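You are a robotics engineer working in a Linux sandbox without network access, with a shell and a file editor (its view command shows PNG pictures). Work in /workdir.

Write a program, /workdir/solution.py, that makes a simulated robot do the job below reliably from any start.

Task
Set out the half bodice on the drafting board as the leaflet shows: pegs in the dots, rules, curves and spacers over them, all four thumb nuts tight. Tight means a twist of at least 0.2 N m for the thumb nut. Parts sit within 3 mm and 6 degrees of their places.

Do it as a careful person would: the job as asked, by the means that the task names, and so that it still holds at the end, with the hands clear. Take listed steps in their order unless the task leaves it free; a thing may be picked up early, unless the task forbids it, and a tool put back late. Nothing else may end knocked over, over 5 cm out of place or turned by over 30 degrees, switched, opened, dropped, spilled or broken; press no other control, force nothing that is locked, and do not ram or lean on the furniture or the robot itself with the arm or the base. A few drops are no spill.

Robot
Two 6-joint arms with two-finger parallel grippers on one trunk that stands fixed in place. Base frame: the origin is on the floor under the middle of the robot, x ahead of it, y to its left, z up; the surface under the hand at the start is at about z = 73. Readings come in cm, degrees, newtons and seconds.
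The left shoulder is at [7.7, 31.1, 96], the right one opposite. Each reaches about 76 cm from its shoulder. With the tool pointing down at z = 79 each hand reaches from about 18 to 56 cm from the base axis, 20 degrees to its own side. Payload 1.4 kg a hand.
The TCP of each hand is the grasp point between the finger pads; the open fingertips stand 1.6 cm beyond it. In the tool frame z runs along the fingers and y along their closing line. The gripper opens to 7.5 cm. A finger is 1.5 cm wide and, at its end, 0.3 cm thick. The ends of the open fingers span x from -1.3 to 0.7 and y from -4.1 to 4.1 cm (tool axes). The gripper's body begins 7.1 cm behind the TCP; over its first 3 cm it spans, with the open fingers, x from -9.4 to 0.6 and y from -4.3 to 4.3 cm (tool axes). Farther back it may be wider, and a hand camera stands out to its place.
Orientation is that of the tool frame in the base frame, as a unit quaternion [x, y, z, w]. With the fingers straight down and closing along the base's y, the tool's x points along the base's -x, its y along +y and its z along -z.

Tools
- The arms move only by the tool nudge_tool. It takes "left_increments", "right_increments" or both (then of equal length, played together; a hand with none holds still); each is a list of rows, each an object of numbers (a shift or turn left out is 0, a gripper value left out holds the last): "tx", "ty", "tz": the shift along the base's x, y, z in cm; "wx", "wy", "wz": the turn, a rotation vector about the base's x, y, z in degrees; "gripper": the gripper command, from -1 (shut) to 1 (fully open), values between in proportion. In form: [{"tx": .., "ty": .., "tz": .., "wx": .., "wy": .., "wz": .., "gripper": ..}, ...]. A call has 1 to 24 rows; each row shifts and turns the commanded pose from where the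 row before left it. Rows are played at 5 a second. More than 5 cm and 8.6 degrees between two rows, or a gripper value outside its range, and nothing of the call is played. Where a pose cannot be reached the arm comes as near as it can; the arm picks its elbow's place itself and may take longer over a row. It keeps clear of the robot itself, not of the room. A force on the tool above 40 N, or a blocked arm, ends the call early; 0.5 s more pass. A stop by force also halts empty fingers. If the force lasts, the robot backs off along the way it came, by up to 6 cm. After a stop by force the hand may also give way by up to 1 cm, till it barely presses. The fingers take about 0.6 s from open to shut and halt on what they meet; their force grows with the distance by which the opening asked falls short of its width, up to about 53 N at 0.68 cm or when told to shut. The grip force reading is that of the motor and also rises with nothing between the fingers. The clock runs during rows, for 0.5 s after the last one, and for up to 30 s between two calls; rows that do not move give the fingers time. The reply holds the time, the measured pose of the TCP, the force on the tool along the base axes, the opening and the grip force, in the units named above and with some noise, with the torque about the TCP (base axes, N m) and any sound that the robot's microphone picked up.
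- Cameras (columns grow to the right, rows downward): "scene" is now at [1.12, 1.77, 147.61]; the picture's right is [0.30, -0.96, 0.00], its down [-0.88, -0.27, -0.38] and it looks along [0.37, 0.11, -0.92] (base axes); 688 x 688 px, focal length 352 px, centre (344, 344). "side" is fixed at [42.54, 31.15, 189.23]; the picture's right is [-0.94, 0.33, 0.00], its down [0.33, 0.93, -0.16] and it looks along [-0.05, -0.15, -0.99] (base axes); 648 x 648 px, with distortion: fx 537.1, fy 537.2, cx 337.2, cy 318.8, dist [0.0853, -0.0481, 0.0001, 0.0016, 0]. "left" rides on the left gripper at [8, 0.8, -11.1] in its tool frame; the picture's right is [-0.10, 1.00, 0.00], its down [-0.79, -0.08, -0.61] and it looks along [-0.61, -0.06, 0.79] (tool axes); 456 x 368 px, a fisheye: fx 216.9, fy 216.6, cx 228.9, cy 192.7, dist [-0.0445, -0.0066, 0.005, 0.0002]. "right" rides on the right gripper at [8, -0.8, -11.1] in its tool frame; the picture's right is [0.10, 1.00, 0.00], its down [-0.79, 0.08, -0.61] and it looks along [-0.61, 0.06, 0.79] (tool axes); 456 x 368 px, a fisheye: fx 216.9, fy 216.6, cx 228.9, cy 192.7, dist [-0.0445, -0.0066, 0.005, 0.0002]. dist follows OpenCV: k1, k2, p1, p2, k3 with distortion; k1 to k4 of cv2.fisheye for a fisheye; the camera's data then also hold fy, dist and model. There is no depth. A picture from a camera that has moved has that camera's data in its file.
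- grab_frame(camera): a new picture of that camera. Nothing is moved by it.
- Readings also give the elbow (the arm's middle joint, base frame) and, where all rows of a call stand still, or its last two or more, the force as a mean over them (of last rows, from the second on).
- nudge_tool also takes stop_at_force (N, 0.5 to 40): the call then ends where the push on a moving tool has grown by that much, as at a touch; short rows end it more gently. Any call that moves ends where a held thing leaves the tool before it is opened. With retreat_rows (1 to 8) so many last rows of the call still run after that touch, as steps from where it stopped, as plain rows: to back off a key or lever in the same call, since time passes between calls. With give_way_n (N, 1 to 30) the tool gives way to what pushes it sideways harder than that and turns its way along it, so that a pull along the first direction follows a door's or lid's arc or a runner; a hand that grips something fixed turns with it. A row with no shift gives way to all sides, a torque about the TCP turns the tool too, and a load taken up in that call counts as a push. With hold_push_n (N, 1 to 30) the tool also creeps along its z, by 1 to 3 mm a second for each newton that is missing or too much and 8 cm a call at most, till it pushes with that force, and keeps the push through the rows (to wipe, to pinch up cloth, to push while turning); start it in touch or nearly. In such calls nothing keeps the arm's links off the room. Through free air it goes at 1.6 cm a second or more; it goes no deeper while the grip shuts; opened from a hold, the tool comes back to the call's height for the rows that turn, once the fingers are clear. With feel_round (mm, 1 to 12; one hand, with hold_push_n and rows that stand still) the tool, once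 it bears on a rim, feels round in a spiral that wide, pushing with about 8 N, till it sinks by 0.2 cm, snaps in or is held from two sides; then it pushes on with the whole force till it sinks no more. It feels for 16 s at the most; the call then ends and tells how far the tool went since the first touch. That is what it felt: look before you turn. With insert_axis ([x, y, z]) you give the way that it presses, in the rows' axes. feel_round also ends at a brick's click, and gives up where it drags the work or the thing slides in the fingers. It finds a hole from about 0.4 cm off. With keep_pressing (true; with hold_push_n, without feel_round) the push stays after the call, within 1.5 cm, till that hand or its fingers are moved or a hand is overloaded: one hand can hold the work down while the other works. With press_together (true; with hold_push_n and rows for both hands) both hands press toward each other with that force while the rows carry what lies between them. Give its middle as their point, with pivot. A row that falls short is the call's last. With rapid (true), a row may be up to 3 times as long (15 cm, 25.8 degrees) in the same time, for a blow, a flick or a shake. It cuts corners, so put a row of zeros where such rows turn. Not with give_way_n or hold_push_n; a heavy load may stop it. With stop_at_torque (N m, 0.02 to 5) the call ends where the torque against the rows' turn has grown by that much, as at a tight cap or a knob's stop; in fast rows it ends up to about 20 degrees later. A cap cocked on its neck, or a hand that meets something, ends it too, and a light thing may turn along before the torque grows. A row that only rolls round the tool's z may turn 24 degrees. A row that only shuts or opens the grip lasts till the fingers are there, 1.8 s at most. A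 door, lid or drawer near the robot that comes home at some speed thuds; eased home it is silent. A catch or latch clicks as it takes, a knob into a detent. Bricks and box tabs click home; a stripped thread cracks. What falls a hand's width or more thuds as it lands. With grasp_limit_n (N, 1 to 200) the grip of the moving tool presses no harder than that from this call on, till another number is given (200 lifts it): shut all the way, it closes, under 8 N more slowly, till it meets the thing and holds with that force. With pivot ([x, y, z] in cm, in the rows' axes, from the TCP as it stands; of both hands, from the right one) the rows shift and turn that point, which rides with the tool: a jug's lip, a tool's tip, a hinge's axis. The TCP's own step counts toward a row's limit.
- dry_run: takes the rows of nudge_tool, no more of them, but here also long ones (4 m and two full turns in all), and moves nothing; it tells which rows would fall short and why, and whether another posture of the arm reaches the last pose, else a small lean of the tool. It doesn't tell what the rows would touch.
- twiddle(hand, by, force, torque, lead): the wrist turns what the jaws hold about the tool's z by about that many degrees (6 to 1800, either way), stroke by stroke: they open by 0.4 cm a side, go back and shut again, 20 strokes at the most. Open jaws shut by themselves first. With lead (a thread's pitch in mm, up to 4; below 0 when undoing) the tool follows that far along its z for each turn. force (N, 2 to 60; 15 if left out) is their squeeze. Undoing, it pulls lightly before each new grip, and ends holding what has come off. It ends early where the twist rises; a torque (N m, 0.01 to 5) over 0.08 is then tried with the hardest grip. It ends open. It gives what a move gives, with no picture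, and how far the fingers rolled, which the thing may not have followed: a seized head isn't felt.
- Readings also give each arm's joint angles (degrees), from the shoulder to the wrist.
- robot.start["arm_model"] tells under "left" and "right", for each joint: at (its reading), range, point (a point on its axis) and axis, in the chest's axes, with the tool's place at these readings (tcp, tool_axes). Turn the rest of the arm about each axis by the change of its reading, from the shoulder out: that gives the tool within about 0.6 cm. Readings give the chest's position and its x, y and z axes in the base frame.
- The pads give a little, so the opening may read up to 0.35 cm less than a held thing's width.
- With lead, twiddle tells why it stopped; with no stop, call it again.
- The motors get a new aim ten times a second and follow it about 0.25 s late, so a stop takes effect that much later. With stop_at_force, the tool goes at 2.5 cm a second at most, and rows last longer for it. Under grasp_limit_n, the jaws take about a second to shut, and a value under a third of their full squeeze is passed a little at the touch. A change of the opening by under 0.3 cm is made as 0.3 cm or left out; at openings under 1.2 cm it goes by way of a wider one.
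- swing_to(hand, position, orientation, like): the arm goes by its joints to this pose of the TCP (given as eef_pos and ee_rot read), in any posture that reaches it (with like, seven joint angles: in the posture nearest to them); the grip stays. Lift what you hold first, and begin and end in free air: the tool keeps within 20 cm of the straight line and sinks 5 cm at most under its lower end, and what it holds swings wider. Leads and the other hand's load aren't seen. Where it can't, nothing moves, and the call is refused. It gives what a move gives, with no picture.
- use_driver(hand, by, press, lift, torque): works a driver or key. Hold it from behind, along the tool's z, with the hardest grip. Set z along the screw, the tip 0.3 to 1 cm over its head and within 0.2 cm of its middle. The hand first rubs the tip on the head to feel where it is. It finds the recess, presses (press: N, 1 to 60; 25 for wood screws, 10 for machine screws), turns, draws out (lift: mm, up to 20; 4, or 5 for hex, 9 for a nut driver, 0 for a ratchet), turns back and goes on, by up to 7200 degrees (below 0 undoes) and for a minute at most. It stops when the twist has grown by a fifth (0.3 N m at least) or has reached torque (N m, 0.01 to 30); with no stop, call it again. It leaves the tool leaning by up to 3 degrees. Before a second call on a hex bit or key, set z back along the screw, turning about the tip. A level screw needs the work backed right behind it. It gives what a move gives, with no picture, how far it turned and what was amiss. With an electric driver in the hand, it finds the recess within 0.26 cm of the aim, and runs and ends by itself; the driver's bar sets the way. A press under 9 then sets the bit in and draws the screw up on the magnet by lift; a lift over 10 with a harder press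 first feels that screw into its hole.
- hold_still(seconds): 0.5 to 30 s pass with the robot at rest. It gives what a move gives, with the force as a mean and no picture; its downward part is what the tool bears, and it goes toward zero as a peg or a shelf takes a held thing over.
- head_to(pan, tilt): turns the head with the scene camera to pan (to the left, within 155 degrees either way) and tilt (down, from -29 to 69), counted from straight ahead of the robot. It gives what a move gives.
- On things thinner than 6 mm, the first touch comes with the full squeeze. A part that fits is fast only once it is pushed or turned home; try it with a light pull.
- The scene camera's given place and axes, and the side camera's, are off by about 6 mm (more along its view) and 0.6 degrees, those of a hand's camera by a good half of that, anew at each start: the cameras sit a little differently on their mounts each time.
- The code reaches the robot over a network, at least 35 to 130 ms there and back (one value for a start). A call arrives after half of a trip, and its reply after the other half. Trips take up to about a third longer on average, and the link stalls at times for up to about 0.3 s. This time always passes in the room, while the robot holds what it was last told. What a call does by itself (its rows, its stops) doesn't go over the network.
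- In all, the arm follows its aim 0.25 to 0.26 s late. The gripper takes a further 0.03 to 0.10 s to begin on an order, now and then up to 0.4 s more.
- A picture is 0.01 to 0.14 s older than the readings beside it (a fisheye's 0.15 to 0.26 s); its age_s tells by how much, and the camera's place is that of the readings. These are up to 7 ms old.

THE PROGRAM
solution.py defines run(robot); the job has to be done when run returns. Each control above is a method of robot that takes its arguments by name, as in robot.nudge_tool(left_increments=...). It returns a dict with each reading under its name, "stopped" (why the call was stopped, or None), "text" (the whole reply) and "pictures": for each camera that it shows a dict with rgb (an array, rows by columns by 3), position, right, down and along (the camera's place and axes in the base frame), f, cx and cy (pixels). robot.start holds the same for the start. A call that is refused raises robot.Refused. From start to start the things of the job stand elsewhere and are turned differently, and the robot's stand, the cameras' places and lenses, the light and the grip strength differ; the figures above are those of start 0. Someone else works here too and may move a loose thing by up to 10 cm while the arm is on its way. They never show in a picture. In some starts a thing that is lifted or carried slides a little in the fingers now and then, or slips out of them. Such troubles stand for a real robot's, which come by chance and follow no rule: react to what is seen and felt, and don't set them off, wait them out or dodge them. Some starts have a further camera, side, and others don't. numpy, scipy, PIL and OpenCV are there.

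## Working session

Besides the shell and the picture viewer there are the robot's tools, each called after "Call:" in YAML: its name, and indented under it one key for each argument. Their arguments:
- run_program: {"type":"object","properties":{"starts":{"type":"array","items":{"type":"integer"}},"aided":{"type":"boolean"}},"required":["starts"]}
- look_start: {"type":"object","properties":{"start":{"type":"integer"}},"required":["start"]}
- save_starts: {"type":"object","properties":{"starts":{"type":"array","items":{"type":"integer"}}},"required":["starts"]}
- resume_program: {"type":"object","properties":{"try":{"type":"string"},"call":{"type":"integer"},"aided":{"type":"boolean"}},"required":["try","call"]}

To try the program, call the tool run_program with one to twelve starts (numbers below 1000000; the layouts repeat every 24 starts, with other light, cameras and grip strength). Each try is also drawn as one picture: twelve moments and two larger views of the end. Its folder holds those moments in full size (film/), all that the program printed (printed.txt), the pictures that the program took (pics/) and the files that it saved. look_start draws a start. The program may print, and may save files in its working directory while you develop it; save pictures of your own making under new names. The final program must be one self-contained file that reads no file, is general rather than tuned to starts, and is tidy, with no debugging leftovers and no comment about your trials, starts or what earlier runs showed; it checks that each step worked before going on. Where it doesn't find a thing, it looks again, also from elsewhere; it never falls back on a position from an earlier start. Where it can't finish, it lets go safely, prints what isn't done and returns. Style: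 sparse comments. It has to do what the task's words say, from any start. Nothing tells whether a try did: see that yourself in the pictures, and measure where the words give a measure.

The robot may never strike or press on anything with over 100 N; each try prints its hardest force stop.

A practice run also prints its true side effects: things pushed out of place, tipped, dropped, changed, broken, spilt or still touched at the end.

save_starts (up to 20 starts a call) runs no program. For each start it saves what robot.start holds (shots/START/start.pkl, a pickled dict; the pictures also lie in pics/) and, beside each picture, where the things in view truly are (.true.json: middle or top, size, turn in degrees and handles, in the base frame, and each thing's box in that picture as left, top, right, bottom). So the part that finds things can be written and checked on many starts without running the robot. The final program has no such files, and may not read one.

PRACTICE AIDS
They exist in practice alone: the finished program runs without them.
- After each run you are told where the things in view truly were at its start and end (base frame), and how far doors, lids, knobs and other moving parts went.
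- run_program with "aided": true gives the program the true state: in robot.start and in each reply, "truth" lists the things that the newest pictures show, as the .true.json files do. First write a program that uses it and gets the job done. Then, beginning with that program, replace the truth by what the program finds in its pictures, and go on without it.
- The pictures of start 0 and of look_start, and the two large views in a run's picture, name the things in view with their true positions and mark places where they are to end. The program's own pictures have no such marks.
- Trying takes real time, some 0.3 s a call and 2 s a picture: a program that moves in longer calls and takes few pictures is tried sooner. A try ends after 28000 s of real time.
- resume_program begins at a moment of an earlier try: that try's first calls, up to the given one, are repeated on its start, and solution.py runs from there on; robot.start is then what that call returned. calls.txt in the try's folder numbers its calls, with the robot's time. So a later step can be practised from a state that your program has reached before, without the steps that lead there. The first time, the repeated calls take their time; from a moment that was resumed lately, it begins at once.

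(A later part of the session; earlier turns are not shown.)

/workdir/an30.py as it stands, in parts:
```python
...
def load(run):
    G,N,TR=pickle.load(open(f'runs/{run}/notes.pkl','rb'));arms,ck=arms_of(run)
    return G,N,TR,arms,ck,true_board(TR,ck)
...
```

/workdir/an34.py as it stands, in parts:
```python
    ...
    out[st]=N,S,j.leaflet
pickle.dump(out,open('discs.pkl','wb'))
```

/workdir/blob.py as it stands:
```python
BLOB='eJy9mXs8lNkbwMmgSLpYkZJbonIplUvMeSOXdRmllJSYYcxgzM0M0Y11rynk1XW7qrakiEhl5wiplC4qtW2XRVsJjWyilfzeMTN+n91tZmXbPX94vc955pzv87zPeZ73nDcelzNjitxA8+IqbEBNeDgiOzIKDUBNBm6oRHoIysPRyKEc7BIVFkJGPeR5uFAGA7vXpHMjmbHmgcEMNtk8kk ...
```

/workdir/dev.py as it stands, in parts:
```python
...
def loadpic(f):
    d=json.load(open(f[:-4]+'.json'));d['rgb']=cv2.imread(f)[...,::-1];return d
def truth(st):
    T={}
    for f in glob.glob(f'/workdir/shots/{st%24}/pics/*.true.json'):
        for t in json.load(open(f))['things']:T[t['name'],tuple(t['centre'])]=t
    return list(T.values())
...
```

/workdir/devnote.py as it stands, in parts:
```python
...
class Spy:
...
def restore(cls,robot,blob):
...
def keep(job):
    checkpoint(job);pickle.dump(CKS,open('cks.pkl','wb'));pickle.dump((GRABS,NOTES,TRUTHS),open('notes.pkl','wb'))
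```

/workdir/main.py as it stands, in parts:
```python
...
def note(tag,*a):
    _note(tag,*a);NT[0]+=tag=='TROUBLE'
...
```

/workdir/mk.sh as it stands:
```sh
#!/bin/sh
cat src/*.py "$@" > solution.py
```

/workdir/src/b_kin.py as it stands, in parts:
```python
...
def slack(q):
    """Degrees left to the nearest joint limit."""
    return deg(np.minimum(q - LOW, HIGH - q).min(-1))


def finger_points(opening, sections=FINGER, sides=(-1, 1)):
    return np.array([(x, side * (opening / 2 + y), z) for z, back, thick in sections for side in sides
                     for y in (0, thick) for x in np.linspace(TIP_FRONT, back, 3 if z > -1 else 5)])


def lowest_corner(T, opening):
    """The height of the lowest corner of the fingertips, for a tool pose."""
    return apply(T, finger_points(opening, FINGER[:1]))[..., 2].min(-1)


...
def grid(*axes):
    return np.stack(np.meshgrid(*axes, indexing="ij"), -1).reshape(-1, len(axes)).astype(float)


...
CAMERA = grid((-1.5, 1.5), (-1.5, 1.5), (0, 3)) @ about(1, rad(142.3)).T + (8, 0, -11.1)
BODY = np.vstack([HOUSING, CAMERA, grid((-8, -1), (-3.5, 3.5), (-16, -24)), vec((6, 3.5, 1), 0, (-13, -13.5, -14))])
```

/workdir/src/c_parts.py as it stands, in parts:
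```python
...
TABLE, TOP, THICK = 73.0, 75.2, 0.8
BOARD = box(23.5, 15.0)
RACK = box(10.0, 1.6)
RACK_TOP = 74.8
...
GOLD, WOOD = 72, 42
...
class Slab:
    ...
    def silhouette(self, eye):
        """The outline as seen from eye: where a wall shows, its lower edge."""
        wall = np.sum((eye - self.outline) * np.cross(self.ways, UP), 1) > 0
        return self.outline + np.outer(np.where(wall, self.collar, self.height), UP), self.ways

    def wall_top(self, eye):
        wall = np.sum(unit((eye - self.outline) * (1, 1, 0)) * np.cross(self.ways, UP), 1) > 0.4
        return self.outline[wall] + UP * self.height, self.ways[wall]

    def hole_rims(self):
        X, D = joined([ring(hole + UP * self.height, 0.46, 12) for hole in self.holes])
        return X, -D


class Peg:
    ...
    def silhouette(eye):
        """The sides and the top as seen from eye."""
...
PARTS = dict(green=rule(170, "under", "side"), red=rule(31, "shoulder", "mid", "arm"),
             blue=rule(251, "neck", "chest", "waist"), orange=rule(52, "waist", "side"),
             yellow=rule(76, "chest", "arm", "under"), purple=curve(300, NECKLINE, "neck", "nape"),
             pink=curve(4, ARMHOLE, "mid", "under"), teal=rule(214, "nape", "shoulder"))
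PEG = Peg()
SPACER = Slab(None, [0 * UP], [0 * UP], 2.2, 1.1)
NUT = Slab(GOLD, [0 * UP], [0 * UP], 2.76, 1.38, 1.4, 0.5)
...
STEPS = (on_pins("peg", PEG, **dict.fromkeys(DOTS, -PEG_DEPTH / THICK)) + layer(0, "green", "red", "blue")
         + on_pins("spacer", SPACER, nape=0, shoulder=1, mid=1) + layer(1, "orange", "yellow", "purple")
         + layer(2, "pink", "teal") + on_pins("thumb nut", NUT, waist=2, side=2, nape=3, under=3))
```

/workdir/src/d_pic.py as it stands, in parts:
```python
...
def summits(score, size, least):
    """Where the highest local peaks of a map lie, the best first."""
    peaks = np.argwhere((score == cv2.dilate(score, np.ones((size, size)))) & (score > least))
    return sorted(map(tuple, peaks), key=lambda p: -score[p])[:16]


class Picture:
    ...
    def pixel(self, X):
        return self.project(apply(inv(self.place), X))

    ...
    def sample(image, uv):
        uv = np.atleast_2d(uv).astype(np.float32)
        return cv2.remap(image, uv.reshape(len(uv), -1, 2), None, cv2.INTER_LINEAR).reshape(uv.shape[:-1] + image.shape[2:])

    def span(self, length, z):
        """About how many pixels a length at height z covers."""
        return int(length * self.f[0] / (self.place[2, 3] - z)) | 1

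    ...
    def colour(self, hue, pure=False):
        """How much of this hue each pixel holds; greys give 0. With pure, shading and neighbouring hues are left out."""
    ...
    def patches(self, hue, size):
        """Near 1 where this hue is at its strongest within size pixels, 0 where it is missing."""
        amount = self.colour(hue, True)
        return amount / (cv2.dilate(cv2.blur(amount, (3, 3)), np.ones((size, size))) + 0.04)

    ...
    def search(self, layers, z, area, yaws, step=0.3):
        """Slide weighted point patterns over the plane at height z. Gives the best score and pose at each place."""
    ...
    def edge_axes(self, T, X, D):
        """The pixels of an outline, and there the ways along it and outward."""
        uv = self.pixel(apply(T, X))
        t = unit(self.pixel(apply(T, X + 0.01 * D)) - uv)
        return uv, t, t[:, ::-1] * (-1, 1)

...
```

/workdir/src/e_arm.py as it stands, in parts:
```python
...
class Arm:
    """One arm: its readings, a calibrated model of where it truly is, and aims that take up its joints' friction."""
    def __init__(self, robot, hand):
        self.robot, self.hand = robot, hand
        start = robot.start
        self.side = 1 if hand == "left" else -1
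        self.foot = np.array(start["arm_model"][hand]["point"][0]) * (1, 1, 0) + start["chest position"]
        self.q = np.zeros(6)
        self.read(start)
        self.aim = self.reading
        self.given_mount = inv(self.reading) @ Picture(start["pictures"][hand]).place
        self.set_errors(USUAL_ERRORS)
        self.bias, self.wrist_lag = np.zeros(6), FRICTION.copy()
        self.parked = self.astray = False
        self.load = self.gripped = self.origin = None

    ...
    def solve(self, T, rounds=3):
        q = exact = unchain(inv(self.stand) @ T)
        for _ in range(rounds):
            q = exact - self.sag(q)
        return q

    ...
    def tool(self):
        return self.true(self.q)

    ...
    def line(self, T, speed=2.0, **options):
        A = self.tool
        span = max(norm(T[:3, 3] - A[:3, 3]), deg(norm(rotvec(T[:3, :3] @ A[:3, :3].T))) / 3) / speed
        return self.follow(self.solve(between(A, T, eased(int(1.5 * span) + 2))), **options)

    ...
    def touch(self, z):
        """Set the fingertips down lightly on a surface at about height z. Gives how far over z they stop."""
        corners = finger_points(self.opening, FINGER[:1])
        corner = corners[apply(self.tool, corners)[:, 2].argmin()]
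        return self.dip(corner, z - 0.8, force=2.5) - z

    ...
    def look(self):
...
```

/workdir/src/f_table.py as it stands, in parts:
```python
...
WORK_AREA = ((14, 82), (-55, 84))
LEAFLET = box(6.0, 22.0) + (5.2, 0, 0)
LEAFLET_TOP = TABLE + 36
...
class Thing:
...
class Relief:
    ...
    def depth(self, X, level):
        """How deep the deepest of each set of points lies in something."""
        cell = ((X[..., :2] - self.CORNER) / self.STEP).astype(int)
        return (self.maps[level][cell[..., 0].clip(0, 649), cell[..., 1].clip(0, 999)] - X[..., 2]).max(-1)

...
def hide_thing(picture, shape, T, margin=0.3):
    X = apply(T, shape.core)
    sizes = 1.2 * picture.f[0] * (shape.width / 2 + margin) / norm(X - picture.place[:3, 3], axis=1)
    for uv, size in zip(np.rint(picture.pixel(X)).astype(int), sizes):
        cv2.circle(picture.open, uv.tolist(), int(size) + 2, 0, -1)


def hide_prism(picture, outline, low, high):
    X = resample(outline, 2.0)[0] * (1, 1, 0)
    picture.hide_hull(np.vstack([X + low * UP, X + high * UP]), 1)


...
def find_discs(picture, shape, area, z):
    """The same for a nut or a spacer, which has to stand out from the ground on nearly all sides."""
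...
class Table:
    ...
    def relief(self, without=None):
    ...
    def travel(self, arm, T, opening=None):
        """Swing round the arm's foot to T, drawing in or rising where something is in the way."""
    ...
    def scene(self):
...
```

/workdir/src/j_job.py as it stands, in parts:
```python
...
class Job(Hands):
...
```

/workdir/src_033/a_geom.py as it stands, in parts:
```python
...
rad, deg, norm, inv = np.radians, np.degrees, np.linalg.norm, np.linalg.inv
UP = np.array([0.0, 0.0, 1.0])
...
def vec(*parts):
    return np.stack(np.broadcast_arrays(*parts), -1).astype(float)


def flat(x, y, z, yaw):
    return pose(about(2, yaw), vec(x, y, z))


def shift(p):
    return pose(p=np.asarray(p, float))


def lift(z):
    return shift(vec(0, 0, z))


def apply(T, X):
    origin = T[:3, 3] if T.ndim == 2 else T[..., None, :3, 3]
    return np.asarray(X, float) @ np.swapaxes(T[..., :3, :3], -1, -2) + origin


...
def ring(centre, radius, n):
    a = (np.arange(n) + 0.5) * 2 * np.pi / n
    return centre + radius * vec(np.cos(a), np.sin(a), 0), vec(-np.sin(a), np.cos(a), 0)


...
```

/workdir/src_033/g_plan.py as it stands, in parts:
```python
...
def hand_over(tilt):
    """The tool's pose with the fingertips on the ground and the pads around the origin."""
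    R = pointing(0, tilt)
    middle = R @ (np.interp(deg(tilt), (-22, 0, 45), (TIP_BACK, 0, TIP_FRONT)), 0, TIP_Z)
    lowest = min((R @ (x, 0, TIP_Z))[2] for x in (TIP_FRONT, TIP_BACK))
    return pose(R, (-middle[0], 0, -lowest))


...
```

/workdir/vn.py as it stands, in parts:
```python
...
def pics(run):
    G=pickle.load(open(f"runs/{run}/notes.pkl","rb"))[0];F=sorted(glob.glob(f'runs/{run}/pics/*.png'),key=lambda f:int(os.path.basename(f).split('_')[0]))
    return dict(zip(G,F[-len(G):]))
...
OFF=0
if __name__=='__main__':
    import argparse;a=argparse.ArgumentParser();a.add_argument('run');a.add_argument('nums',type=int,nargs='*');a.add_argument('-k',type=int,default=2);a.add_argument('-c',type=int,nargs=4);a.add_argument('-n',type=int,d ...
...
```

```bash
cd /workdir && cat ck.py; cat src/a_geom.py | sed -n 1,127p | grep -n "^def \|^[A-Z]" ; grep CHECKPOINT runs/034_start50/notes.txt | head -3; cat > exp17.py <<'E'
def run(robot):
    robot=Spy(robot);j=restore(Job,robot,BLOB)
    try:
        arm=j.arms[1];rel=j.relief()
        for tilt in (48,54,60,66):
            r,h=grid(np.arange(56,67,1.),rad(np.arange(-10,60,2))).T
            T=flat(*(arm.foot[:2]+r[:,None]*np.c_[np.cos(h),np.sin(h)]).T,TABLE,h)@hand_over(rad(tilt))
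            X=apply(T,np.vstack([BODY,finger_points(3)]))*(1,1,0)+TABLE*UP
            ok=(rel.depth(X,3)<.1)&(slack(arm.solve(T))>3)&(X[...,1].min(1)>-43)
            note('free',tilt,ok.sum())
            T=T[np.flatnonzero(ok)[ok.sum()//2]]
            j.travel(arm,lift(7)@T,3.76);arm.line(lift(max(1,(tilt-48)*.28))@T)
            for k in range(8):
                z=lowest_corner(arm.tool,arm.opening)
                over=arm.touch(z-0.2)
                z2=lowest_corner(arm.tool,arm.opening)
                note('tip',tilt,z2-TABLE,'cam',apply(arm.tool,CAMERA)[:,2].min()-TABLE,'eye',(arm.tool@arm.mount)[2,3]-TABLE,arm.reply['right_ft_force'],arm.reply['right_moment'],deg(arm.q).round())
                if over>-0.3: break
            arm.look();robot.grab_frame(camera='scene')
            arm.line(lift(7)@T)
    except Exception: note('EXC',traceback.format_exc())
    keep(j)
E
```

```text
import sys,pickle,zlib,base64
run,c=sys.argv[1],int(sys.argv[2]);d=pickle.load(open(f'runs/{run}/cks.pkl','rb'))[c]
open('blob.py','w').write('BLOB=%r\n'%base64.b64encode(zlib.compress(pickle.dumps((c,d)))).decode())
7:UP = np.array([0.0, 0.0, 1.0])
16:def rot(v):
20:def rotvec(R):
24:def about(axis, angle):
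36:def pose(R=np.eye(3), p=(0, 0, 0)):
42:def vec(*parts):
46:def flat(x, y, z, yaw):
50:def shift(p):
54:def lift(z):
58:def apply(T, X):
63:def move(R, v):
67:def yaw_of(T):
71:def lean_of(T):
75:def levelled(T, z):
79:def wrap(a):
83:def unit(v):
87:def between(A, B, t):
92:def eased(n):
97:def pointing(yaw, tilt=0.0):
102:def resample(points, step):
115:def ring(centre, radius, n):
120:def joined(pairs):
124:def box(half_x, half_y):
c122 t288 w277 CHECKPOINT
c125 t299 w290 CHECKPOINT
c156 t349 w352 CHECKPOINT
```

```bash
cd /workdir && python3 ck.py 034_start50 125 && ./mk.sh devnote.py blob.py exp17.py
```

```text
(no output)
```

Call:
resume_program:
  try: "034_start50"
  call: 125

```text
start 50: the program ran to its end; ended at 358 s after 41 calls; force stops 0; side effects: none; picture: runs/035_start50/film.png
truly, at the start (base frame, cm): drafting board middle [36.7, 18.2, 75.9], turned -93.0 degrees; brass peg middle [58.0, 40.3, 75.8], turned 95.0 degrees; brass peg middle [58.3, 36.3, 75.8], turned 95.0 degrees; brass peg middle [58.6, 32.3, 75.8], turned 95.0 degrees; brass peg middle [59.0, 28.3, 75.8], turned 95.0 degrees; brass peg middle [59.3, 24.3, 75.8], turned 95.0 degrees; blue centre line rule middle [41.5, 45.5, 73.4], turned 0.0 degrees; red armhole line rule middle [33.8, 60.6, 73.4], turned -8.0 degrees; green side seam rule middle [33.5, -10.5, 73.4], turned 7.0 degrees; yellow chest line rule middle [33.9, 50.3, 73.4], turned -180.0 degrees; orange waist line rule middle [39.2, 67.2, 73.4], turned 176.0 degrees; purple neckline curve middle [29.9, -25.5, 73.4], turned -101.0 degrees; teal shoulder rule middle [55.9, -21.9, 73.4], turned 44.0 degrees; pink armhole curve middle [43.4, -22.1, 73.4], turned -94.0 degrees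; black spacer middle [58.6, 17.0, 73.4], turned 78.0 degrees; black spacer middle [56.0, 10.4, 73.4], turned 124.0 degrees
truly, at the end (base frame, cm): drafting board middle [36.7, 18.2, 75.9], turned -93.0 degrees; brass peg middle [58.0, 40.3, 75.8], turned 95.0 degrees; brass peg middle [58.3, 36.3, 75.8], turned 95.0 degrees; brass peg middle [58.6, 32.3, 75.8], turned 95.0 degrees; brass peg middle [59.0, 28.3, 75.8], turned 95.0 degrees; brass peg middle [59.3, 24.3, 75.8], turned 95.0 degrees; blue centre line rule middle [41.5, 45.5, 73.4], turned 0.0 degrees; red armhole line rule middle [33.8, 60.6, 73.4], turned -8.0 degrees; green side seam rule middle [33.5, -10.5, 73.4], turned 7.0 degrees; yellow chest line rule middle [33.9, 50.3, 73.4], turned -180.0 degrees; orange waist line rule middle [39.2, 67.2, 73.4], turned 176.0 degrees; purple neckline curve middle [29.9, -25.5, 73.4], turned -101.0 degrees; teal shoulder rule middle [55.9, -21.9, 73.4], turned 44.0 degrees; pink armhole curve middle [43.4, -22.1, 73.4], turned -94.0 degrees; black spacer middle [58.6, 17.0, 73.4], turned 78.0 degrees; black spacer middle [56.0, 10.4, 73.4], turned 124.0 degrees
```

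```bash
cd /workdir && cut -c1-200 runs/035_start50/notes.txt; ls runs/035_start50/film runs/035_start50/pics | head -40
```

```text
c125 t0 w150 free 48 32
c129 t309 w155 tip 48 0.35 cam 1.99 eye 3.63 [-5.0, 1.0, 4.0] [-0.06, 0.1, -0.02] [-5. 63. 74. -2. -0.  1.]
c131 t312 w157 tip 48 0.12 cam 1.81 eye 3.44 [-7.6, 0.6, 6.4] [-0.06, 0.01, 0.01] [-5. 63. 74. -2. -0.  1.]
c134 t315 w159 free 54 30
c138 t322 w162 tip 54 0.80 cam 1.07 eye 2.75 [-4.3, 1.5, 2.7] [-0.03, 0.04, 0.07] [ -5.  61.  82. -13.  -0.   1.]
c141 t326 w164 tip 54 0.12 cam 0.56 eye 2.21 [-7.0, 0.3, 6.7] [-0.06, 0.05, 0.02] [ -5.  62.  82. -13.  -0.   1.]
c142 t327 w165 tip 54 0.12 cam 0.51 eye 2.17 [-8.1, 0.9, 6.5] [-0.09, 0.05, 0.01] [ -5.  62.  82. -13.  -0.   1.]
c145 t330 w167 free 60 30
c149 t337 w170 tip 60 2.69 cam 0.93 eye 2.94 [-0.5, 0.3, 2.2] [-0.03, 0.11, 0.0] [ -7.  59.  86. -22.   0.   1.]
c150 t338 w171 tip 60 1.69 cam 0.21 eye 2.18 [-3.6, 0.6, 3.2] [0.01, 0.03, -0.01] [ -7.  60.  86. -22.   0.   1.]
c152 t341 w172 tip 60 0.80 cam -0.42 eye 1.50 [-6.2, -0.9, 7.8] [0.09, 0.74, 0.14] [ -7.  61.  86. -22.   0.   1.]
c153 t342 w173 tip 60 0.78 cam -0.43 eye 1.49 [-5.9, -0.1, 8.8] [0.15, 0.93, 0.13] [ -7.  61.  86. -22.   0.   1.]
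c156 t345 w175 free 66 31
c160 t351 w178 tip 66 3.58 cam 0.33 eye 2.58 [-1.2, 0.0, 2.8] [-0.02, 0.08, 0.05] [ -5.  58.  92. -32.   0.   1.]
c161 t353 w179 tip 66 2.69 cam -0.31 eye 1.89 [-2.7, 0.0, 3.9] [-0.03, 0.13, 0.07] [ -5.  59.  92. -32.   0.   1.]
c163 t355 w180 tip 66 2.40 cam -0.52 eye 1.68 [-3.0, 1.0, 6.4] [0.07, 0.9, 0.05] [ -5.  59.  92. -32.   0.   1.]
c166 t358 w182 CHECKPOINT
runs/035_start50/film:
00_0s.png
01_30s.png
02_56s.png
03_73s.png
04_90s.png
05_117s.png
06_139s.png
07_186s.png
08_230s.png
09_280s.png
10_328s.png
11_358s.png

runs/035_start50/pics:
157_scene.json
157_scene.png
164_right.json
164_right.png
165_scene.json
165_scene.png
175_right.json
175_right.png
176_scene.json
176_scene.png
186_right.json
186_right.png
187_scene.json
187_scene.png
196_right.json
196_right.png
197_scene.json
197_scene.png
```

```bash
cd /workdir && cat > an47.py <<'E'
# disc detection margins in head pictures
from vn import *
import dev,sys
dev.note=lambda *a:0
SHP={**{n:s for n,(s,_) in PARTS.items()},'peg':PEG,'nut':NUT,'spacer':SPACER}
def jobat(run,c=None):
    C=pickle.load(open(f'runs/{run}/cks.pkl','rb'))
    if c is None: c=[k for k,v in C.items() if any(t['pose'] is not None for t in v['things'])][0]
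    d=C[c];j=Job.__new__(Job);j.__dict__.update(d['job']);j.things=[];j.arms=[];j.letdowns=[]
    for t in d['things']:
        x=Thing(t['name'],SHP[t['name']]);x.__dict__.update(t);x.place=None if x.place is None else STEPS[x.place];j.things.append(x)
    for a in d['arms']:
        x=Arm.__new__(Arm);x.astray=False;x.__dict__.update(a);x.load=None;j.arms.append(x)
    return j,c
class FR:
    def __init__(s,f): s.f=f
    def grab_frame(s,camera): return {'pictures':{camera:loadpic(s.f)}}
def stockpic(j,f):
    j.robot=FR(f);j.park_all=lambda:0;p=j.scene()
    hide_prism(p,apply(j.leaflet,LEAFLET),TABLE,LEAFLET_TOP)
    for t in j.things:
        if t.pose is not None and not t.shape.round or t.place is not None: hide_thing(p,t.shape,t.pose,-0.1 if t.place is None else .3)
    if j.rack is not None: hide_prism(p,apply(j.rack,RACK*(1,.8,1)),TABLE+1,RACK_TOP+1.5)
    hide_prism(p,apply(j.board,BOARD),TOP-.5,TOP)
    return p
if __name__=='__main__':
  out=[]
  for run in sorted(os.path.basename(r) for r in glob.glob('runs/03[134]_*')):
    try: j,c=jobat(run);P=pics(run)
    except Exception as e: continue
    f=[P[k] for k in P if k<=c and 'scene' in P[k]][-1];p=stockpic(j,f)
    s=''
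    for shape,n in ((NUT,4),(SPACER,3)):
        F=dev.find_discs(p,shape,WORK_AREA,TABLE)
        s+=' | '+' '.join('%.2f'%x for x,_ in F[:n])+' ; '+' '.join('%.2f(%.0f,%.0f)'%(x,*T[:2,3]) for x,T in F[n:n+2]).ljust(26)
        for x,T in F[:n]:
            hide_thing(p,shape,T,-.1)
            if T[1,3]<-35 or T[1,3]>62 or T[0,3]<25: s+='?(%.0f,%.0f)'%tuple(T[:2,3])
    print(run[2:].replace('_start','/'),s,flush=True)
E
python3 an47.py
```

```text
1/1  | 0.65 0.62 0.61 0.51 ; 0.17(56,-23) 0.16(49,77)   | 0.69 0.69 0.65 ; 0.25(62,-53) 0.25(41,-53) 
1/10  | 0.68 0.66 0.54 0.53 ; 0.22(20,73) 0.15(42,72)   ?(42,-37) | 0.54 0.52 0.51 ; 0.19(58,-49) 0.19(25,-49) 
1/11  | 0.61 0.61 0.60 0.57 ;                            | 0.62 0.61 0.50 ; 0.20(21,-39) 0.20(23,-39) 
1/12  | 0.65 0.63 0.60 0.58 ; 0.22(20,78)                | 0.64 0.41 0.40 ; 0.21(82,-43) 0.18(22,-44) 
1/2  | 0.67 0.66 0.65 0.65 ; 0.23(16,52) 0.17(58,2)     | 0.69 0.69 0.69 ; 0.22(45,-45) 0.22(39,-45) 
1/3  | 0.69 0.69 0.68 0.63 ; 0.18(42,74) 0.17(18,73)    | 0.70 0.70 0.69 ; 0.30(21,-49) 0.27(29,-49) 
1/4  | 0.59 0.54 0.41 0.38 ; 0.27(18,68) 0.16(16,52)    | 0.37 0.34 0.31 ; 0.24(39,-49) 0.24(63,-48) 
1/5  | 0.58 0.56 0.56 0.55 ; 0.20(41,78) 0.20(30,77)    | 0.70 0.56 0.50 ; 0.25(79,-44) 0.24(46,-44) 
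1/6  | 0.69 0.69 0.66 0.66 ; 0.19(45,73) 0.18(19,70)    | 0.70 0.69 0.57 ; 0.23(29,-48) 0.23(19,51)  
1/7  | 0.62 0.60 0.52 ;                            | 0.69 0.69 0.69 ; 0.23(40,-39) 0.22(21,-39) 
1/8  | 0.57 0.57 0.53 0.53 ; 0.16(21,78)                | 0.33 0.30 0.27 ; 0.20(80,-43) 0.19(21,-44) 
1/9  | 0.66 0.62 0.61 0.60 ;                            | 0.68 0.68 0.59 ; 0.22(21,-49) 0.22(32,-49) 
3/30  | 0.69 0.69 0.69 0.68 ;                            | 0.69 0.68 0.61 ; 0.25(24,-48) 0.24(30,-48) 
3/34  | 0.70 0.70 0.69 0.69 ; 0.17(19,73)               ?(42,-38) | 0.70 0.70 0.68 ; 0.28(33,-49) 0.27(21,-49) 
3/37  | 0.56 0.54 0.53 0.53 ; 0.34(16,53) 0.28(18,68)    | 0.68 0.67 0.66 ; 0.23(21,-39) 0.22(75,-39) 
3/38  | 0.69 0.68 0.67 0.64 ; 0.24(22,78)                | 0.69 0.61 0.60 ; 0.34(49,49) 0.28(22,63)   
3/39  | 0.69 0.69 0.69 0.69 ; 0.21(19,73)                | 0.69 0.69 0.64 ; 0.23(41,-49) 0.23(21,-49) 
3/40  | 0.58 0.57 0.56 0.53 ; 0.18(17,67)                | 0.44 0.39 0.39 ; 0.22(28,51) 0.18(79,-54)  
3/41  | 0.68 0.50 0.38 0.31 ; 0.18(41,72) 0.15(21,73)    | 0.52 0.48 0.44 ; 0.21(81,-49) 0.19(26,-49) 
3/42  | 0.57 0.50 0.49 0.48 ; 0.21(20,77) 0.18(41,78)    | 0.70 0.39 0.29 ; 0.20(61,-44) 0.20(55,-44) 
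3/44  | 0.52 0.34 0.26 0.25 ;                            | 0.68 0.62 0.43 ; 0.20(66,-39) 0.20(45,-39) 
3/45  | 0.67 0.67 0.66 0.63 ; 0.24(54,-54) 0.22(38,-54)  | 0.66 0.64 0.52 ; 0.29(53,-51) 0.23(21,-34) 
3/46  | 0.65 0.63 0.62 0.61 ; 0.18(45,73)               ?(31,-43)?(39,-41) | 0.69 0.66 0.66 ; 0.23(45,-49) 0.22(21,-49) 
3/47  | 0.69 0.68 0.64 0.62 ;                            | 0.62 0.60 0.42 ; 0.29(46,-48) 0.28(21,-48) 
4/48  | 0.69 0.69 0.69 0.69 ; 0.21(22,78)                | 0.70 0.70 0.70 ; 0.24(28,-44) 0.23(32,-44) 
4/49  | 0.66 0.64 0.58 0.58 ; 0.24(17,-53) 0.17(80,46)   | 0.57 0.42 0.30 ; 0.28(21,-16) 0.25(35,-53) 
4/50  | 0.66 0.63 0.58 0.58 ; 0.21(17,63) 0.19(18,66)    | 0.42 0.39 0.30 ; 0.21(47,-45) 0.18(54,42)  
4/51  | 0.69 0.67 0.64 0.58 ; 0.19(41,73) 0.18(14,-52)   | 0.69 0.48 0.45 ; 0.22(25,-49) 0.21(39,-49) 
4/52  | 0.66 0.60 0.60 0.59 ; 0.18(18,83) 0.17(17,80)    | 0.42 0.38 0.34 ; 0.23(22,-10) 0.20(79,-48) 
4/53  | 0.67 0.65 0.63 0.62 ; 0.22(33,78) 0.19(22,82)    | 0.54 0.49 0.48 ; 0.29(55,-44) 0.28(41,-44) 
4/55  | 0.65 0.62 0.58 0.53 ;                           ?(24,-25) | 0.32 0.21 0.19 ; 0.19(19,-52) 0.18(53,2)   ?(40,-39)?(44,-39)
4/56  | 0.69 0.67 0.66 0.62 ; 0.16(76,-16) 0.15(82,-31)  | 0.59 0.56 0.56 ; 0.24(74,-44) 0.22(70,-44) 
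4/57  | 0.61 0.59 0.59 0.58 ; 0.25(18,66) 0.17(54,-22)   | 0.69 0.69 0.67 ; 0.22(23,-49) 0.21(79,-49) 
4/59  | 0.55 0.55 0.52 0.51 ; 0.25(15,53) 0.23(18,69)    | 0.40 0.40 0.39 ; 0.21(35,-39) 0.20(62,-39) 
4/60  | 0.50 0.40 0.34 0.32 ;                            | 0.66 0.57 0.51 ; 0.30(81,-44) 0.25(78,-44) 
4/67  | 0.55 0.54 0.50 0.49 ; 0.18(22,78) 0.16(82,-39)   | 0.59 0.36 0.34 ; 0.20(46,-44) 0.20(56,-44) 
```

```bash
cd /workdir && cat > an48.py <<'E'
from an47 import *
def discs2(picture,shape,area,z):
    step, radius = 0.15, shape.width / 2
    xs, ys = (np.arange(lo - 3, hi + 3, step) for lo, hi in area)
    uv = picture.pixel(vec(xs[:, None], ys, z + 0.6 * shape.height))
    if shape is SPACER: image = -np.log(picture.rgb.max(2) + 10) - 0.5 * np.ptp(picture.rgb, axis=2) / (picture.grey + 15)
    else: image = picture.patches(GOLD, picture.span(5, z))
    view, seen = cv2.GaussianBlur(picture.sample(image, uv), (0, 0), 1.3), picture.sample(picture.open, uv) > 0
    steps = []
    for way in ring(0, 1, 16)[0][:, :2]:
        inner, outer = (-np.rint(way * r / step).astype(int) for r in (0.62 * radius, radius + 0.75))
        steps.append((np.roll(view, inner, (0, 1)) - np.roll(view, outer, (0, 1))) * np.roll(seen, inner, (0, 1)))
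    S=np.minimum(steps,0.7)
    B=lambda a:cv2.GaussianBlur(a,(0,0),1)[20:-20,20:-20]
    old=B(np.sort(S,0)[2:8].mean(0));pm=B(np.maximum(S[:8],S[8:]).min(0));ps=B(np.sort(S[:8]+S[8:],0)[:2].mean(0)/2)
    out=[]
    for i,j in summits(old,21,0.1):
        w=np.s_[max(i-2,0):i+3,max(j-2,0):j+3]
        T=shift((xs[i+20],ys[j+20],z))
        out.append((T[0,3],T[1,3],old[i,j],pm[w].max(),ps[w].max(),rim(picture,T,shape)))
    return out
def rim(picture,known,shape):
    eye, steps = apply(inv(known), picture.place[:3, 3]), np.arange(-.5,.51, 0.1)
    offsets, level = vec(steps[:, None], steps, 0), np.log(picture.rgb.max(2) + 20)
    def rises(X, D):
        n = picture.edge_axes(known, X, D)[2]
        uv = picture.pixel(apply(known, X) + offsets[:, :, None])
        rise = picture.sample(level, uv + 1.3 * n) - picture.sample(level, uv - 1.3 * n)
        return np.clip(rise / 0.3, -1, 1) * picture.sample(picture.open, uv)
    return rises(*SPACER.silhouette(eye)).mean(2).max()
R=[]
for run in sorted(os.path.basename(r) for r in glob.glob('runs/03[134]_*')):
    try: j,c=jobat(run);P=pics(run)
    except Exception as e: continue
    f=[P[k] for k in P if k<=c and 'scene' in P[k]][-1];p=stockpic(j,f);st=int(run.split('start')[1])
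    N=discs2(p,NUT,WORK_AREA,TABLE)
    for x in N[:4]:
        if x[2]>.24: hide_thing(p,NUT,shift((x[0],x[1],TABLE)),-.1)
    S=discs2(p,SPACER,WORK_AREA,TABLE)
    R.append((st,N,S))
pickle.dump(R,open('discs.pkl','wb'))
E
python3 an48.py && python3 - <<'E'
import pickle,numpy as np
from dev import truth
np.set_printoptions(precision=2,suppress=True,linewidth=200)
R=pickle.load(open('discs.pkl','rb'))
for name,k,n in (('nut',1,4),('sp',2,3)):
    T=[];F=[]
    for r in R:
        tr=[t['centre'][:2] for t in truth(r[0]) if 'spacer' in t['name']]
        for i,x in enumerate(r[k]):
            good=(i<n and x[2]>.24) if k==1 else (i<n and x[2]>.26 or any(np.hypot(x[0]-a,x[1]-b)<2 for a,b in tr))
            (T if good else F).append((r[0],*x))
    T=np.array(T);F=np.array(F);print(name,len(T),len(F))
    for c,l in ((3,'old'),(4,'pairmax'),(5,'pairsum'),(6,'rim')):
        print(l,'true low',np.sort(T[:,c])[:8],'false high',np.sort(F[:,c])[::-1][[0,1,2,3,5,10,20,50]])
    print(T[np.argsort(T[:,4])[:5]]);print(F[np.argsort(-F[:,4])[:6]])
E
```

```text
nut 143 277
old true low [0.25 0.26 0.31 0.32 0.34 0.34 0.38 0.38] false high [0.34 0.28 0.27 0.27 0.25 0.23 0.2  0.16]
pairmax true low [0.39 0.41 0.42 0.44 0.44 0.45 0.46 0.46] false high [0.54 0.53 0.52 0.51 0.48 0.41 0.35 0.24]
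pairsum true low [0.26 0.27 0.32 0.35 0.36 0.37 0.39 0.39] false high [0.3  0.29 0.28 0.28 0.27 0.24 0.21 0.15]
rim true low [-0.22 -0.16  0.16  0.18  0.19  0.22  0.23  0.23] false high [1.   0.69 0.65 0.62 0.55 0.46 0.39 0.3 ]
[[ 44.    49.25  -9.4    0.25   0.39   0.27   0.52]
 [ 44.    54.2   -1.6    0.26   0.41   0.26   0.48]
 [  4.    61.55  -9.1    0.38   0.42   0.36   0.51]
 [ 41.    53.45  -1.3    0.38   0.44   0.39   0.52]
 [ 60.    46.4  -18.7    0.32   0.44   0.37   0.57]]
[[ 45.    37.85 -54.1    0.22   0.54   0.28   0.59]
 [ 49.    17.9   52.85   0.12   0.53   0.28  -0.  ]
 [ 57.    16.1   52.25   0.16   0.52   0.29   0.29]
 [  4.    15.5   52.25   0.16   0.51   0.27   0.42]
 [ 37.    15.65  52.7    0.34   0.51   0.28   0.29]
 [  1.    17.75  52.4    0.12   0.48   0.26  -0.01]]
sp 107 469
old true low [0.18 0.27 0.29 0.3  0.3  0.3  0.31 0.32] false high [0.34 0.3  0.3  0.29 0.29 0.28 0.25 0.23]
pairmax true low [0.19 0.28 0.28 0.3  0.31 0.32 0.34 0.34] false high [0.7  0.7  0.7  0.69 0.69 0.67 0.64 0.37]
pairsum true low [0.16 0.26 0.26 0.27 0.28 0.29 0.3  0.3 ] false high [0.35 0.34 0.34 0.34 0.34 0.33 0.32 0.27]
rim true low [0.84 0.86 0.9  0.9  0.9  0.9  0.9  0.91] false high [0.84 0.73 0.71 0.69 0.6  0.58 0.57 0.52]
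[[55.   52.85  1.85  0.18  0.19  0.16  0.86]
 [ 8.   53.3  12.8   0.3   0.28  0.28  0.98]
 [50.   55.25  9.8   0.3   0.28  0.26  0.96]
 [ 8.   53.15  5.6   0.33  0.3   0.29  0.99]
 [ 8.   55.4  17.15  0.27  0.31  0.26  0.94]]
[[30.   18.35 51.05  0.21  0.7   0.34  0.53]
 [30.   14.3  51.2   0.23  0.7   0.34  0.52]
 [ 9.   18.5  50.45  0.21  0.7   0.34  0.57]
 [56.   18.5  50.9   0.19  0.69  0.34  0.56]
 [ 6.   19.1  51.2   0.23  0.69  0.33  0.6 ]
 [47.   18.35 51.05  0.21  0.69  0.35  0.52]]
```

```bash
cd /workdir && cat > an49.py <<'E'
from an47 import *
def rims(picture,known,shape,level,clip,px):
    eye, steps = apply(inv(known), picture.place[:3, 3]), np.arange(-.5,.51, 0.1)
    offsets = vec(steps[:, None], steps, 0)
    def rises(X, D):
        n = picture.edge_axes(known, X, D)[2]
        uv = picture.pixel(apply(known, X) + offsets[:, :, None])
        rise = picture.sample(level, uv + px * n) - picture.sample(level, uv - px * n)
        return np.clip(rise / clip, -1, 1) * picture.sample(picture.open, uv)
    r=[rises(*shape.silhouette(eye))]
    a=r[0].mean(2).max()
    if shape is NUT: return a
    r.append(np.abs(rises(*SPACER.hole_rims())))
    if len(SPACER.wall_top(eye)[0]): r.append(-rises(*SPACER.wall_top(eye)))
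    return a,np.concatenate(r,2).mean(2).max()
R=pickle.load(open('discs.pkl','rb'));runs=[]
for run in sorted(os.path.basename(r) for r in glob.glob('runs/03[134]_*')):
    try: j,c=jobat(run);P=pics(run)
    except Exception as e: continue
    runs.append(run)
TN=[];FN=[];TS=[];FS=[]
for run,(st,N,S) in zip(runs,R):
    j,c=jobat(run);P=pics(run)
    f=[P[k] for k in P if k<=c and 'scene' in P[k]][-1];p=stockpic(j,f)
    g=-p.colour(GOLD,True);g2=-p.colour(GOLD);g3=-np.log(p.colour(GOLD)/(p.grey+15)+.1)
    for i,x in enumerate(N):
        T=shift((x[0],x[1],TABLE))
        (TN if i<4 and x[2]>.24 else FN).append((st,*x[:3],rims(p,T,NUT,g,.1,1.3),rims(p,T,NUT,g,.2,1.8),rims(p,T,NUT,g2,15,1.3),rims(p,T,NUT,g3,.5,1.5)))
    for x in N[:4]:
        if x[2]>.24: hide_thing(p,NUT,shift((x[0],x[1],TABLE)),-.1)
    tr=[t['centre'][:2] for t in truth(st) if 'spacer' in t['name']];L=np.log(p.rgb.max(2)+20)
    for i,x in enumerate(S):
        T=shift((x[0],x[1],TABLE))
        (TS if i<3 and x[2]>.26 or any(np.hypot(x[0]-a,x[1]-b)<2 for a,b in tr) else FS).append((st,*x[:3],*rims(p,T,SPACER,L,.3,1.3)))
for T,F in ((TN,FN),(TS,FS)):
    T=np.array(T);F=np.array(F)
    for c in range(3,T.shape[1]): print(c,'true low',np.sort(T[:,c])[:8],'false high',np.sort(F[:,c])[::-1][[0,1,2,3,5,10,20,50]])
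    print(F[np.argsort(-F[:,4])[:4]])
E
python3 an49.py
```

```text
3 true low [0.25 0.26 0.31 0.32 0.34 0.34 0.38 0.38] false high [0.34 0.28 0.27 0.27 0.25 0.23 0.2  0.16]
4 true low [0.49 0.57 0.64 0.75 0.99 0.99 1.   1.  ] false high [0.67 0.64 0.62 0.6  0.53 0.47 0.41 0.32]
5 true low [0.56 0.58 0.66 0.68 0.77 0.77 0.87 0.92] false high [0.67 0.56 0.55 0.38 0.34 0.31 0.27 0.21]
6 true low [0.8 1.  1.  1.  1.  1.  1.  1. ] false high [0.69 0.68 0.65 0.63 0.6  0.55 0.5  0.33]
7 true low [0.75 0.85 0.95 1.   1.   1.   1.   1.  ] false high [0.73 0.71 0.7  0.68 0.63 0.61 0.58 0.5 ]
[[ 45.    54.05 -53.8    0.24   0.67   0.67   0.68   0.73]
 [ 45.    50.45 -55.     0.16   0.64   0.56   0.69   0.6 ]
 [ 37.    15.65  52.7    0.34   0.62   0.38   0.6    0.71]
 [ 45.    37.85 -54.1    0.22   0.6    0.55   0.56   0.61]]
3 true low [0.18 0.27 0.29 0.3  0.3  0.3  0.31 0.32] false high [0.34 0.3  0.3  0.29 0.29 0.28 0.25 0.23]
4 true low [0.84 0.86 0.9  0.9  0.9  0.9  0.9  0.91] false high [0.84 0.73 0.71 0.69 0.6  0.58 0.57 0.52]
5 true low [0.59 0.68 0.68 0.69 0.69 0.7  0.7  0.72] false high [0.74 0.48 0.48 0.46 0.45 0.44 0.42 0.4 ]
[[ 55.    53.    12.05   0.18   0.84   0.74]
 [ 38.    17.6   82.55   0.22   0.73   0.41]
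 [  1.    14.6  -53.05   0.23   0.71   0.37]
 [  1.    18.2  -52.6    0.22   0.69   0.48]]
```

```bash
cd /workdir && python3 - <<'E'
import glob,re,collections,numpy as np
np.set_printoptions(precision=2,suppress=True,linewidth=200)
D=collections.defaultdict(list)
for f in glob.glob('runs/03[34]_*/notes.txt'):
    for l in open(f):
        m=re.search(r'confirm #\d+ (\w+) ([\d.]+) (\d+) (\w+) \[(.*?)\] \[(.*?)\]',l)
        if m: D[m[1]].append((float(m[2]),int(m[3]),np.linalg.norm(np.array(m[5].split(),float)[:2]),abs(float(m[5].split()[2])),np.linalg.norm(np.array(m[6].split(),float))))
for k,v in D.items():
    v=np.array(v);print(k,len(v),'share',np.sort(v[:,0])[:5],'n',np.sort(v[:,1])[:3],'xy',np.sort(v[:,2])[-3:],'z',np.sort(v[:,3])[-2:],'rot',np.sort(v[:,4])[-2:])
D=collections.defaultdict(list)
for f in glob.glob('runs/03[34]_*/notes.txt'):
    for l in open(f):
        m=re.search(r'sight #\d+ (\w+) ([\d.]+) (\d+)',l)
        if m: D[m[1]].append(float(m[2]))
for k,v in D.items(): print(k,len(v),np.percentile(v,[1,3,10,25,50]))
E
```

```text
peg 120 share [0.6  0.72 0.76 0.76 0.76] n [15. 15. 18.] xy [0.86 1.2  1.44] z [0.82 0.91] rot [0.68 0.93]
green 24 share [0.62 0.76 0.77 0.8  0.8 ] n [57. 67. 74.] xy [1.57 1.57 1.81] z [1.63 1.75] rot [1.07 1.1 ]
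red 24 share [0.88 0.89 0.9  0.9  0.9 ] n [ 96. 136. 144.] xy [1.42 1.51 1.59] z [0.94 1.06] rot [0.69 0.77]
blue 23 share [0.85 0.87 0.88 0.89 0.89] n [103. 171. 173.] xy [1.61 1.71 2.04] z [2.25 2.46] rot [0.7  0.88]
spacer 68 share [0.42 0.42 0.43 0.43 0.44] n [18. 18. 18.] xy [2.54 2.58 2.71] z [1.79 1.92] rot [0.51 0.72]
orange 22 share [0.82 0.82 0.89 0.9  0.91] n [113. 114. 144.] xy [1.39 1.6  1.65] z [1.08 1.6 ] rot [0.62 0.67]
yellow 22 share [0.91 0.92 0.93 0.93 0.94] n [171. 173. 173.] xy [1.11 1.3  1.46] z [0.78 1.08] rot [0.49 0.6 ]
purple 21 share [0.76 0.79 0.81 0.83 0.83] n [67. 73. 78.] xy [1.36 1.4  1.81] z [1.76 1.91] rot [1.37 1.38]
pink 19 share [0.72 0.76 0.76 0.77 0.79] n [73. 76. 80.] xy [1.59 1.72 1.99] z [1.22 1.79] rot [0.75 0.77]
teal 14 share [0.79 0.82 0.84 0.87 0.87] n [88. 91. 93.] xy [0.93 0.99 1.02] z [2.39 3.5 ] rot [0.35 0.44]
nut 42 share [0.58 0.62 0.64 0.69 0.73] n [32. 34. 35.] xy [1.38 1.75 2.02] z [2.35 2.45] rot [0.29 0.38]
peg 275 [0.4  0.48 0.6  0.7  0.83]
green 155 [0.   0.45 0.54 0.69 0.77]
red 106 [0.02 0.51 0.67 0.92 0.96]
blue 119 [0.66 0.69 0.76 0.82 0.92]
spacer 217 [0.01 0.16 0.67 0.77 0.81]
orange 105 [0.   0.06 0.77 0.96 0.99]
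yellow 95 [0.38 0.42 0.6  0.87 0.98]
purple 139 [0.06 0.46 0.85 0.92 0.96]
pink 75 [0.17 0.22 0.53 0.87 0.91]
teal 164 [0.15 0.21 0.5  0.77 0.9 ]
nut 247 [0.   0.   0.17 0.7  0.85]
```

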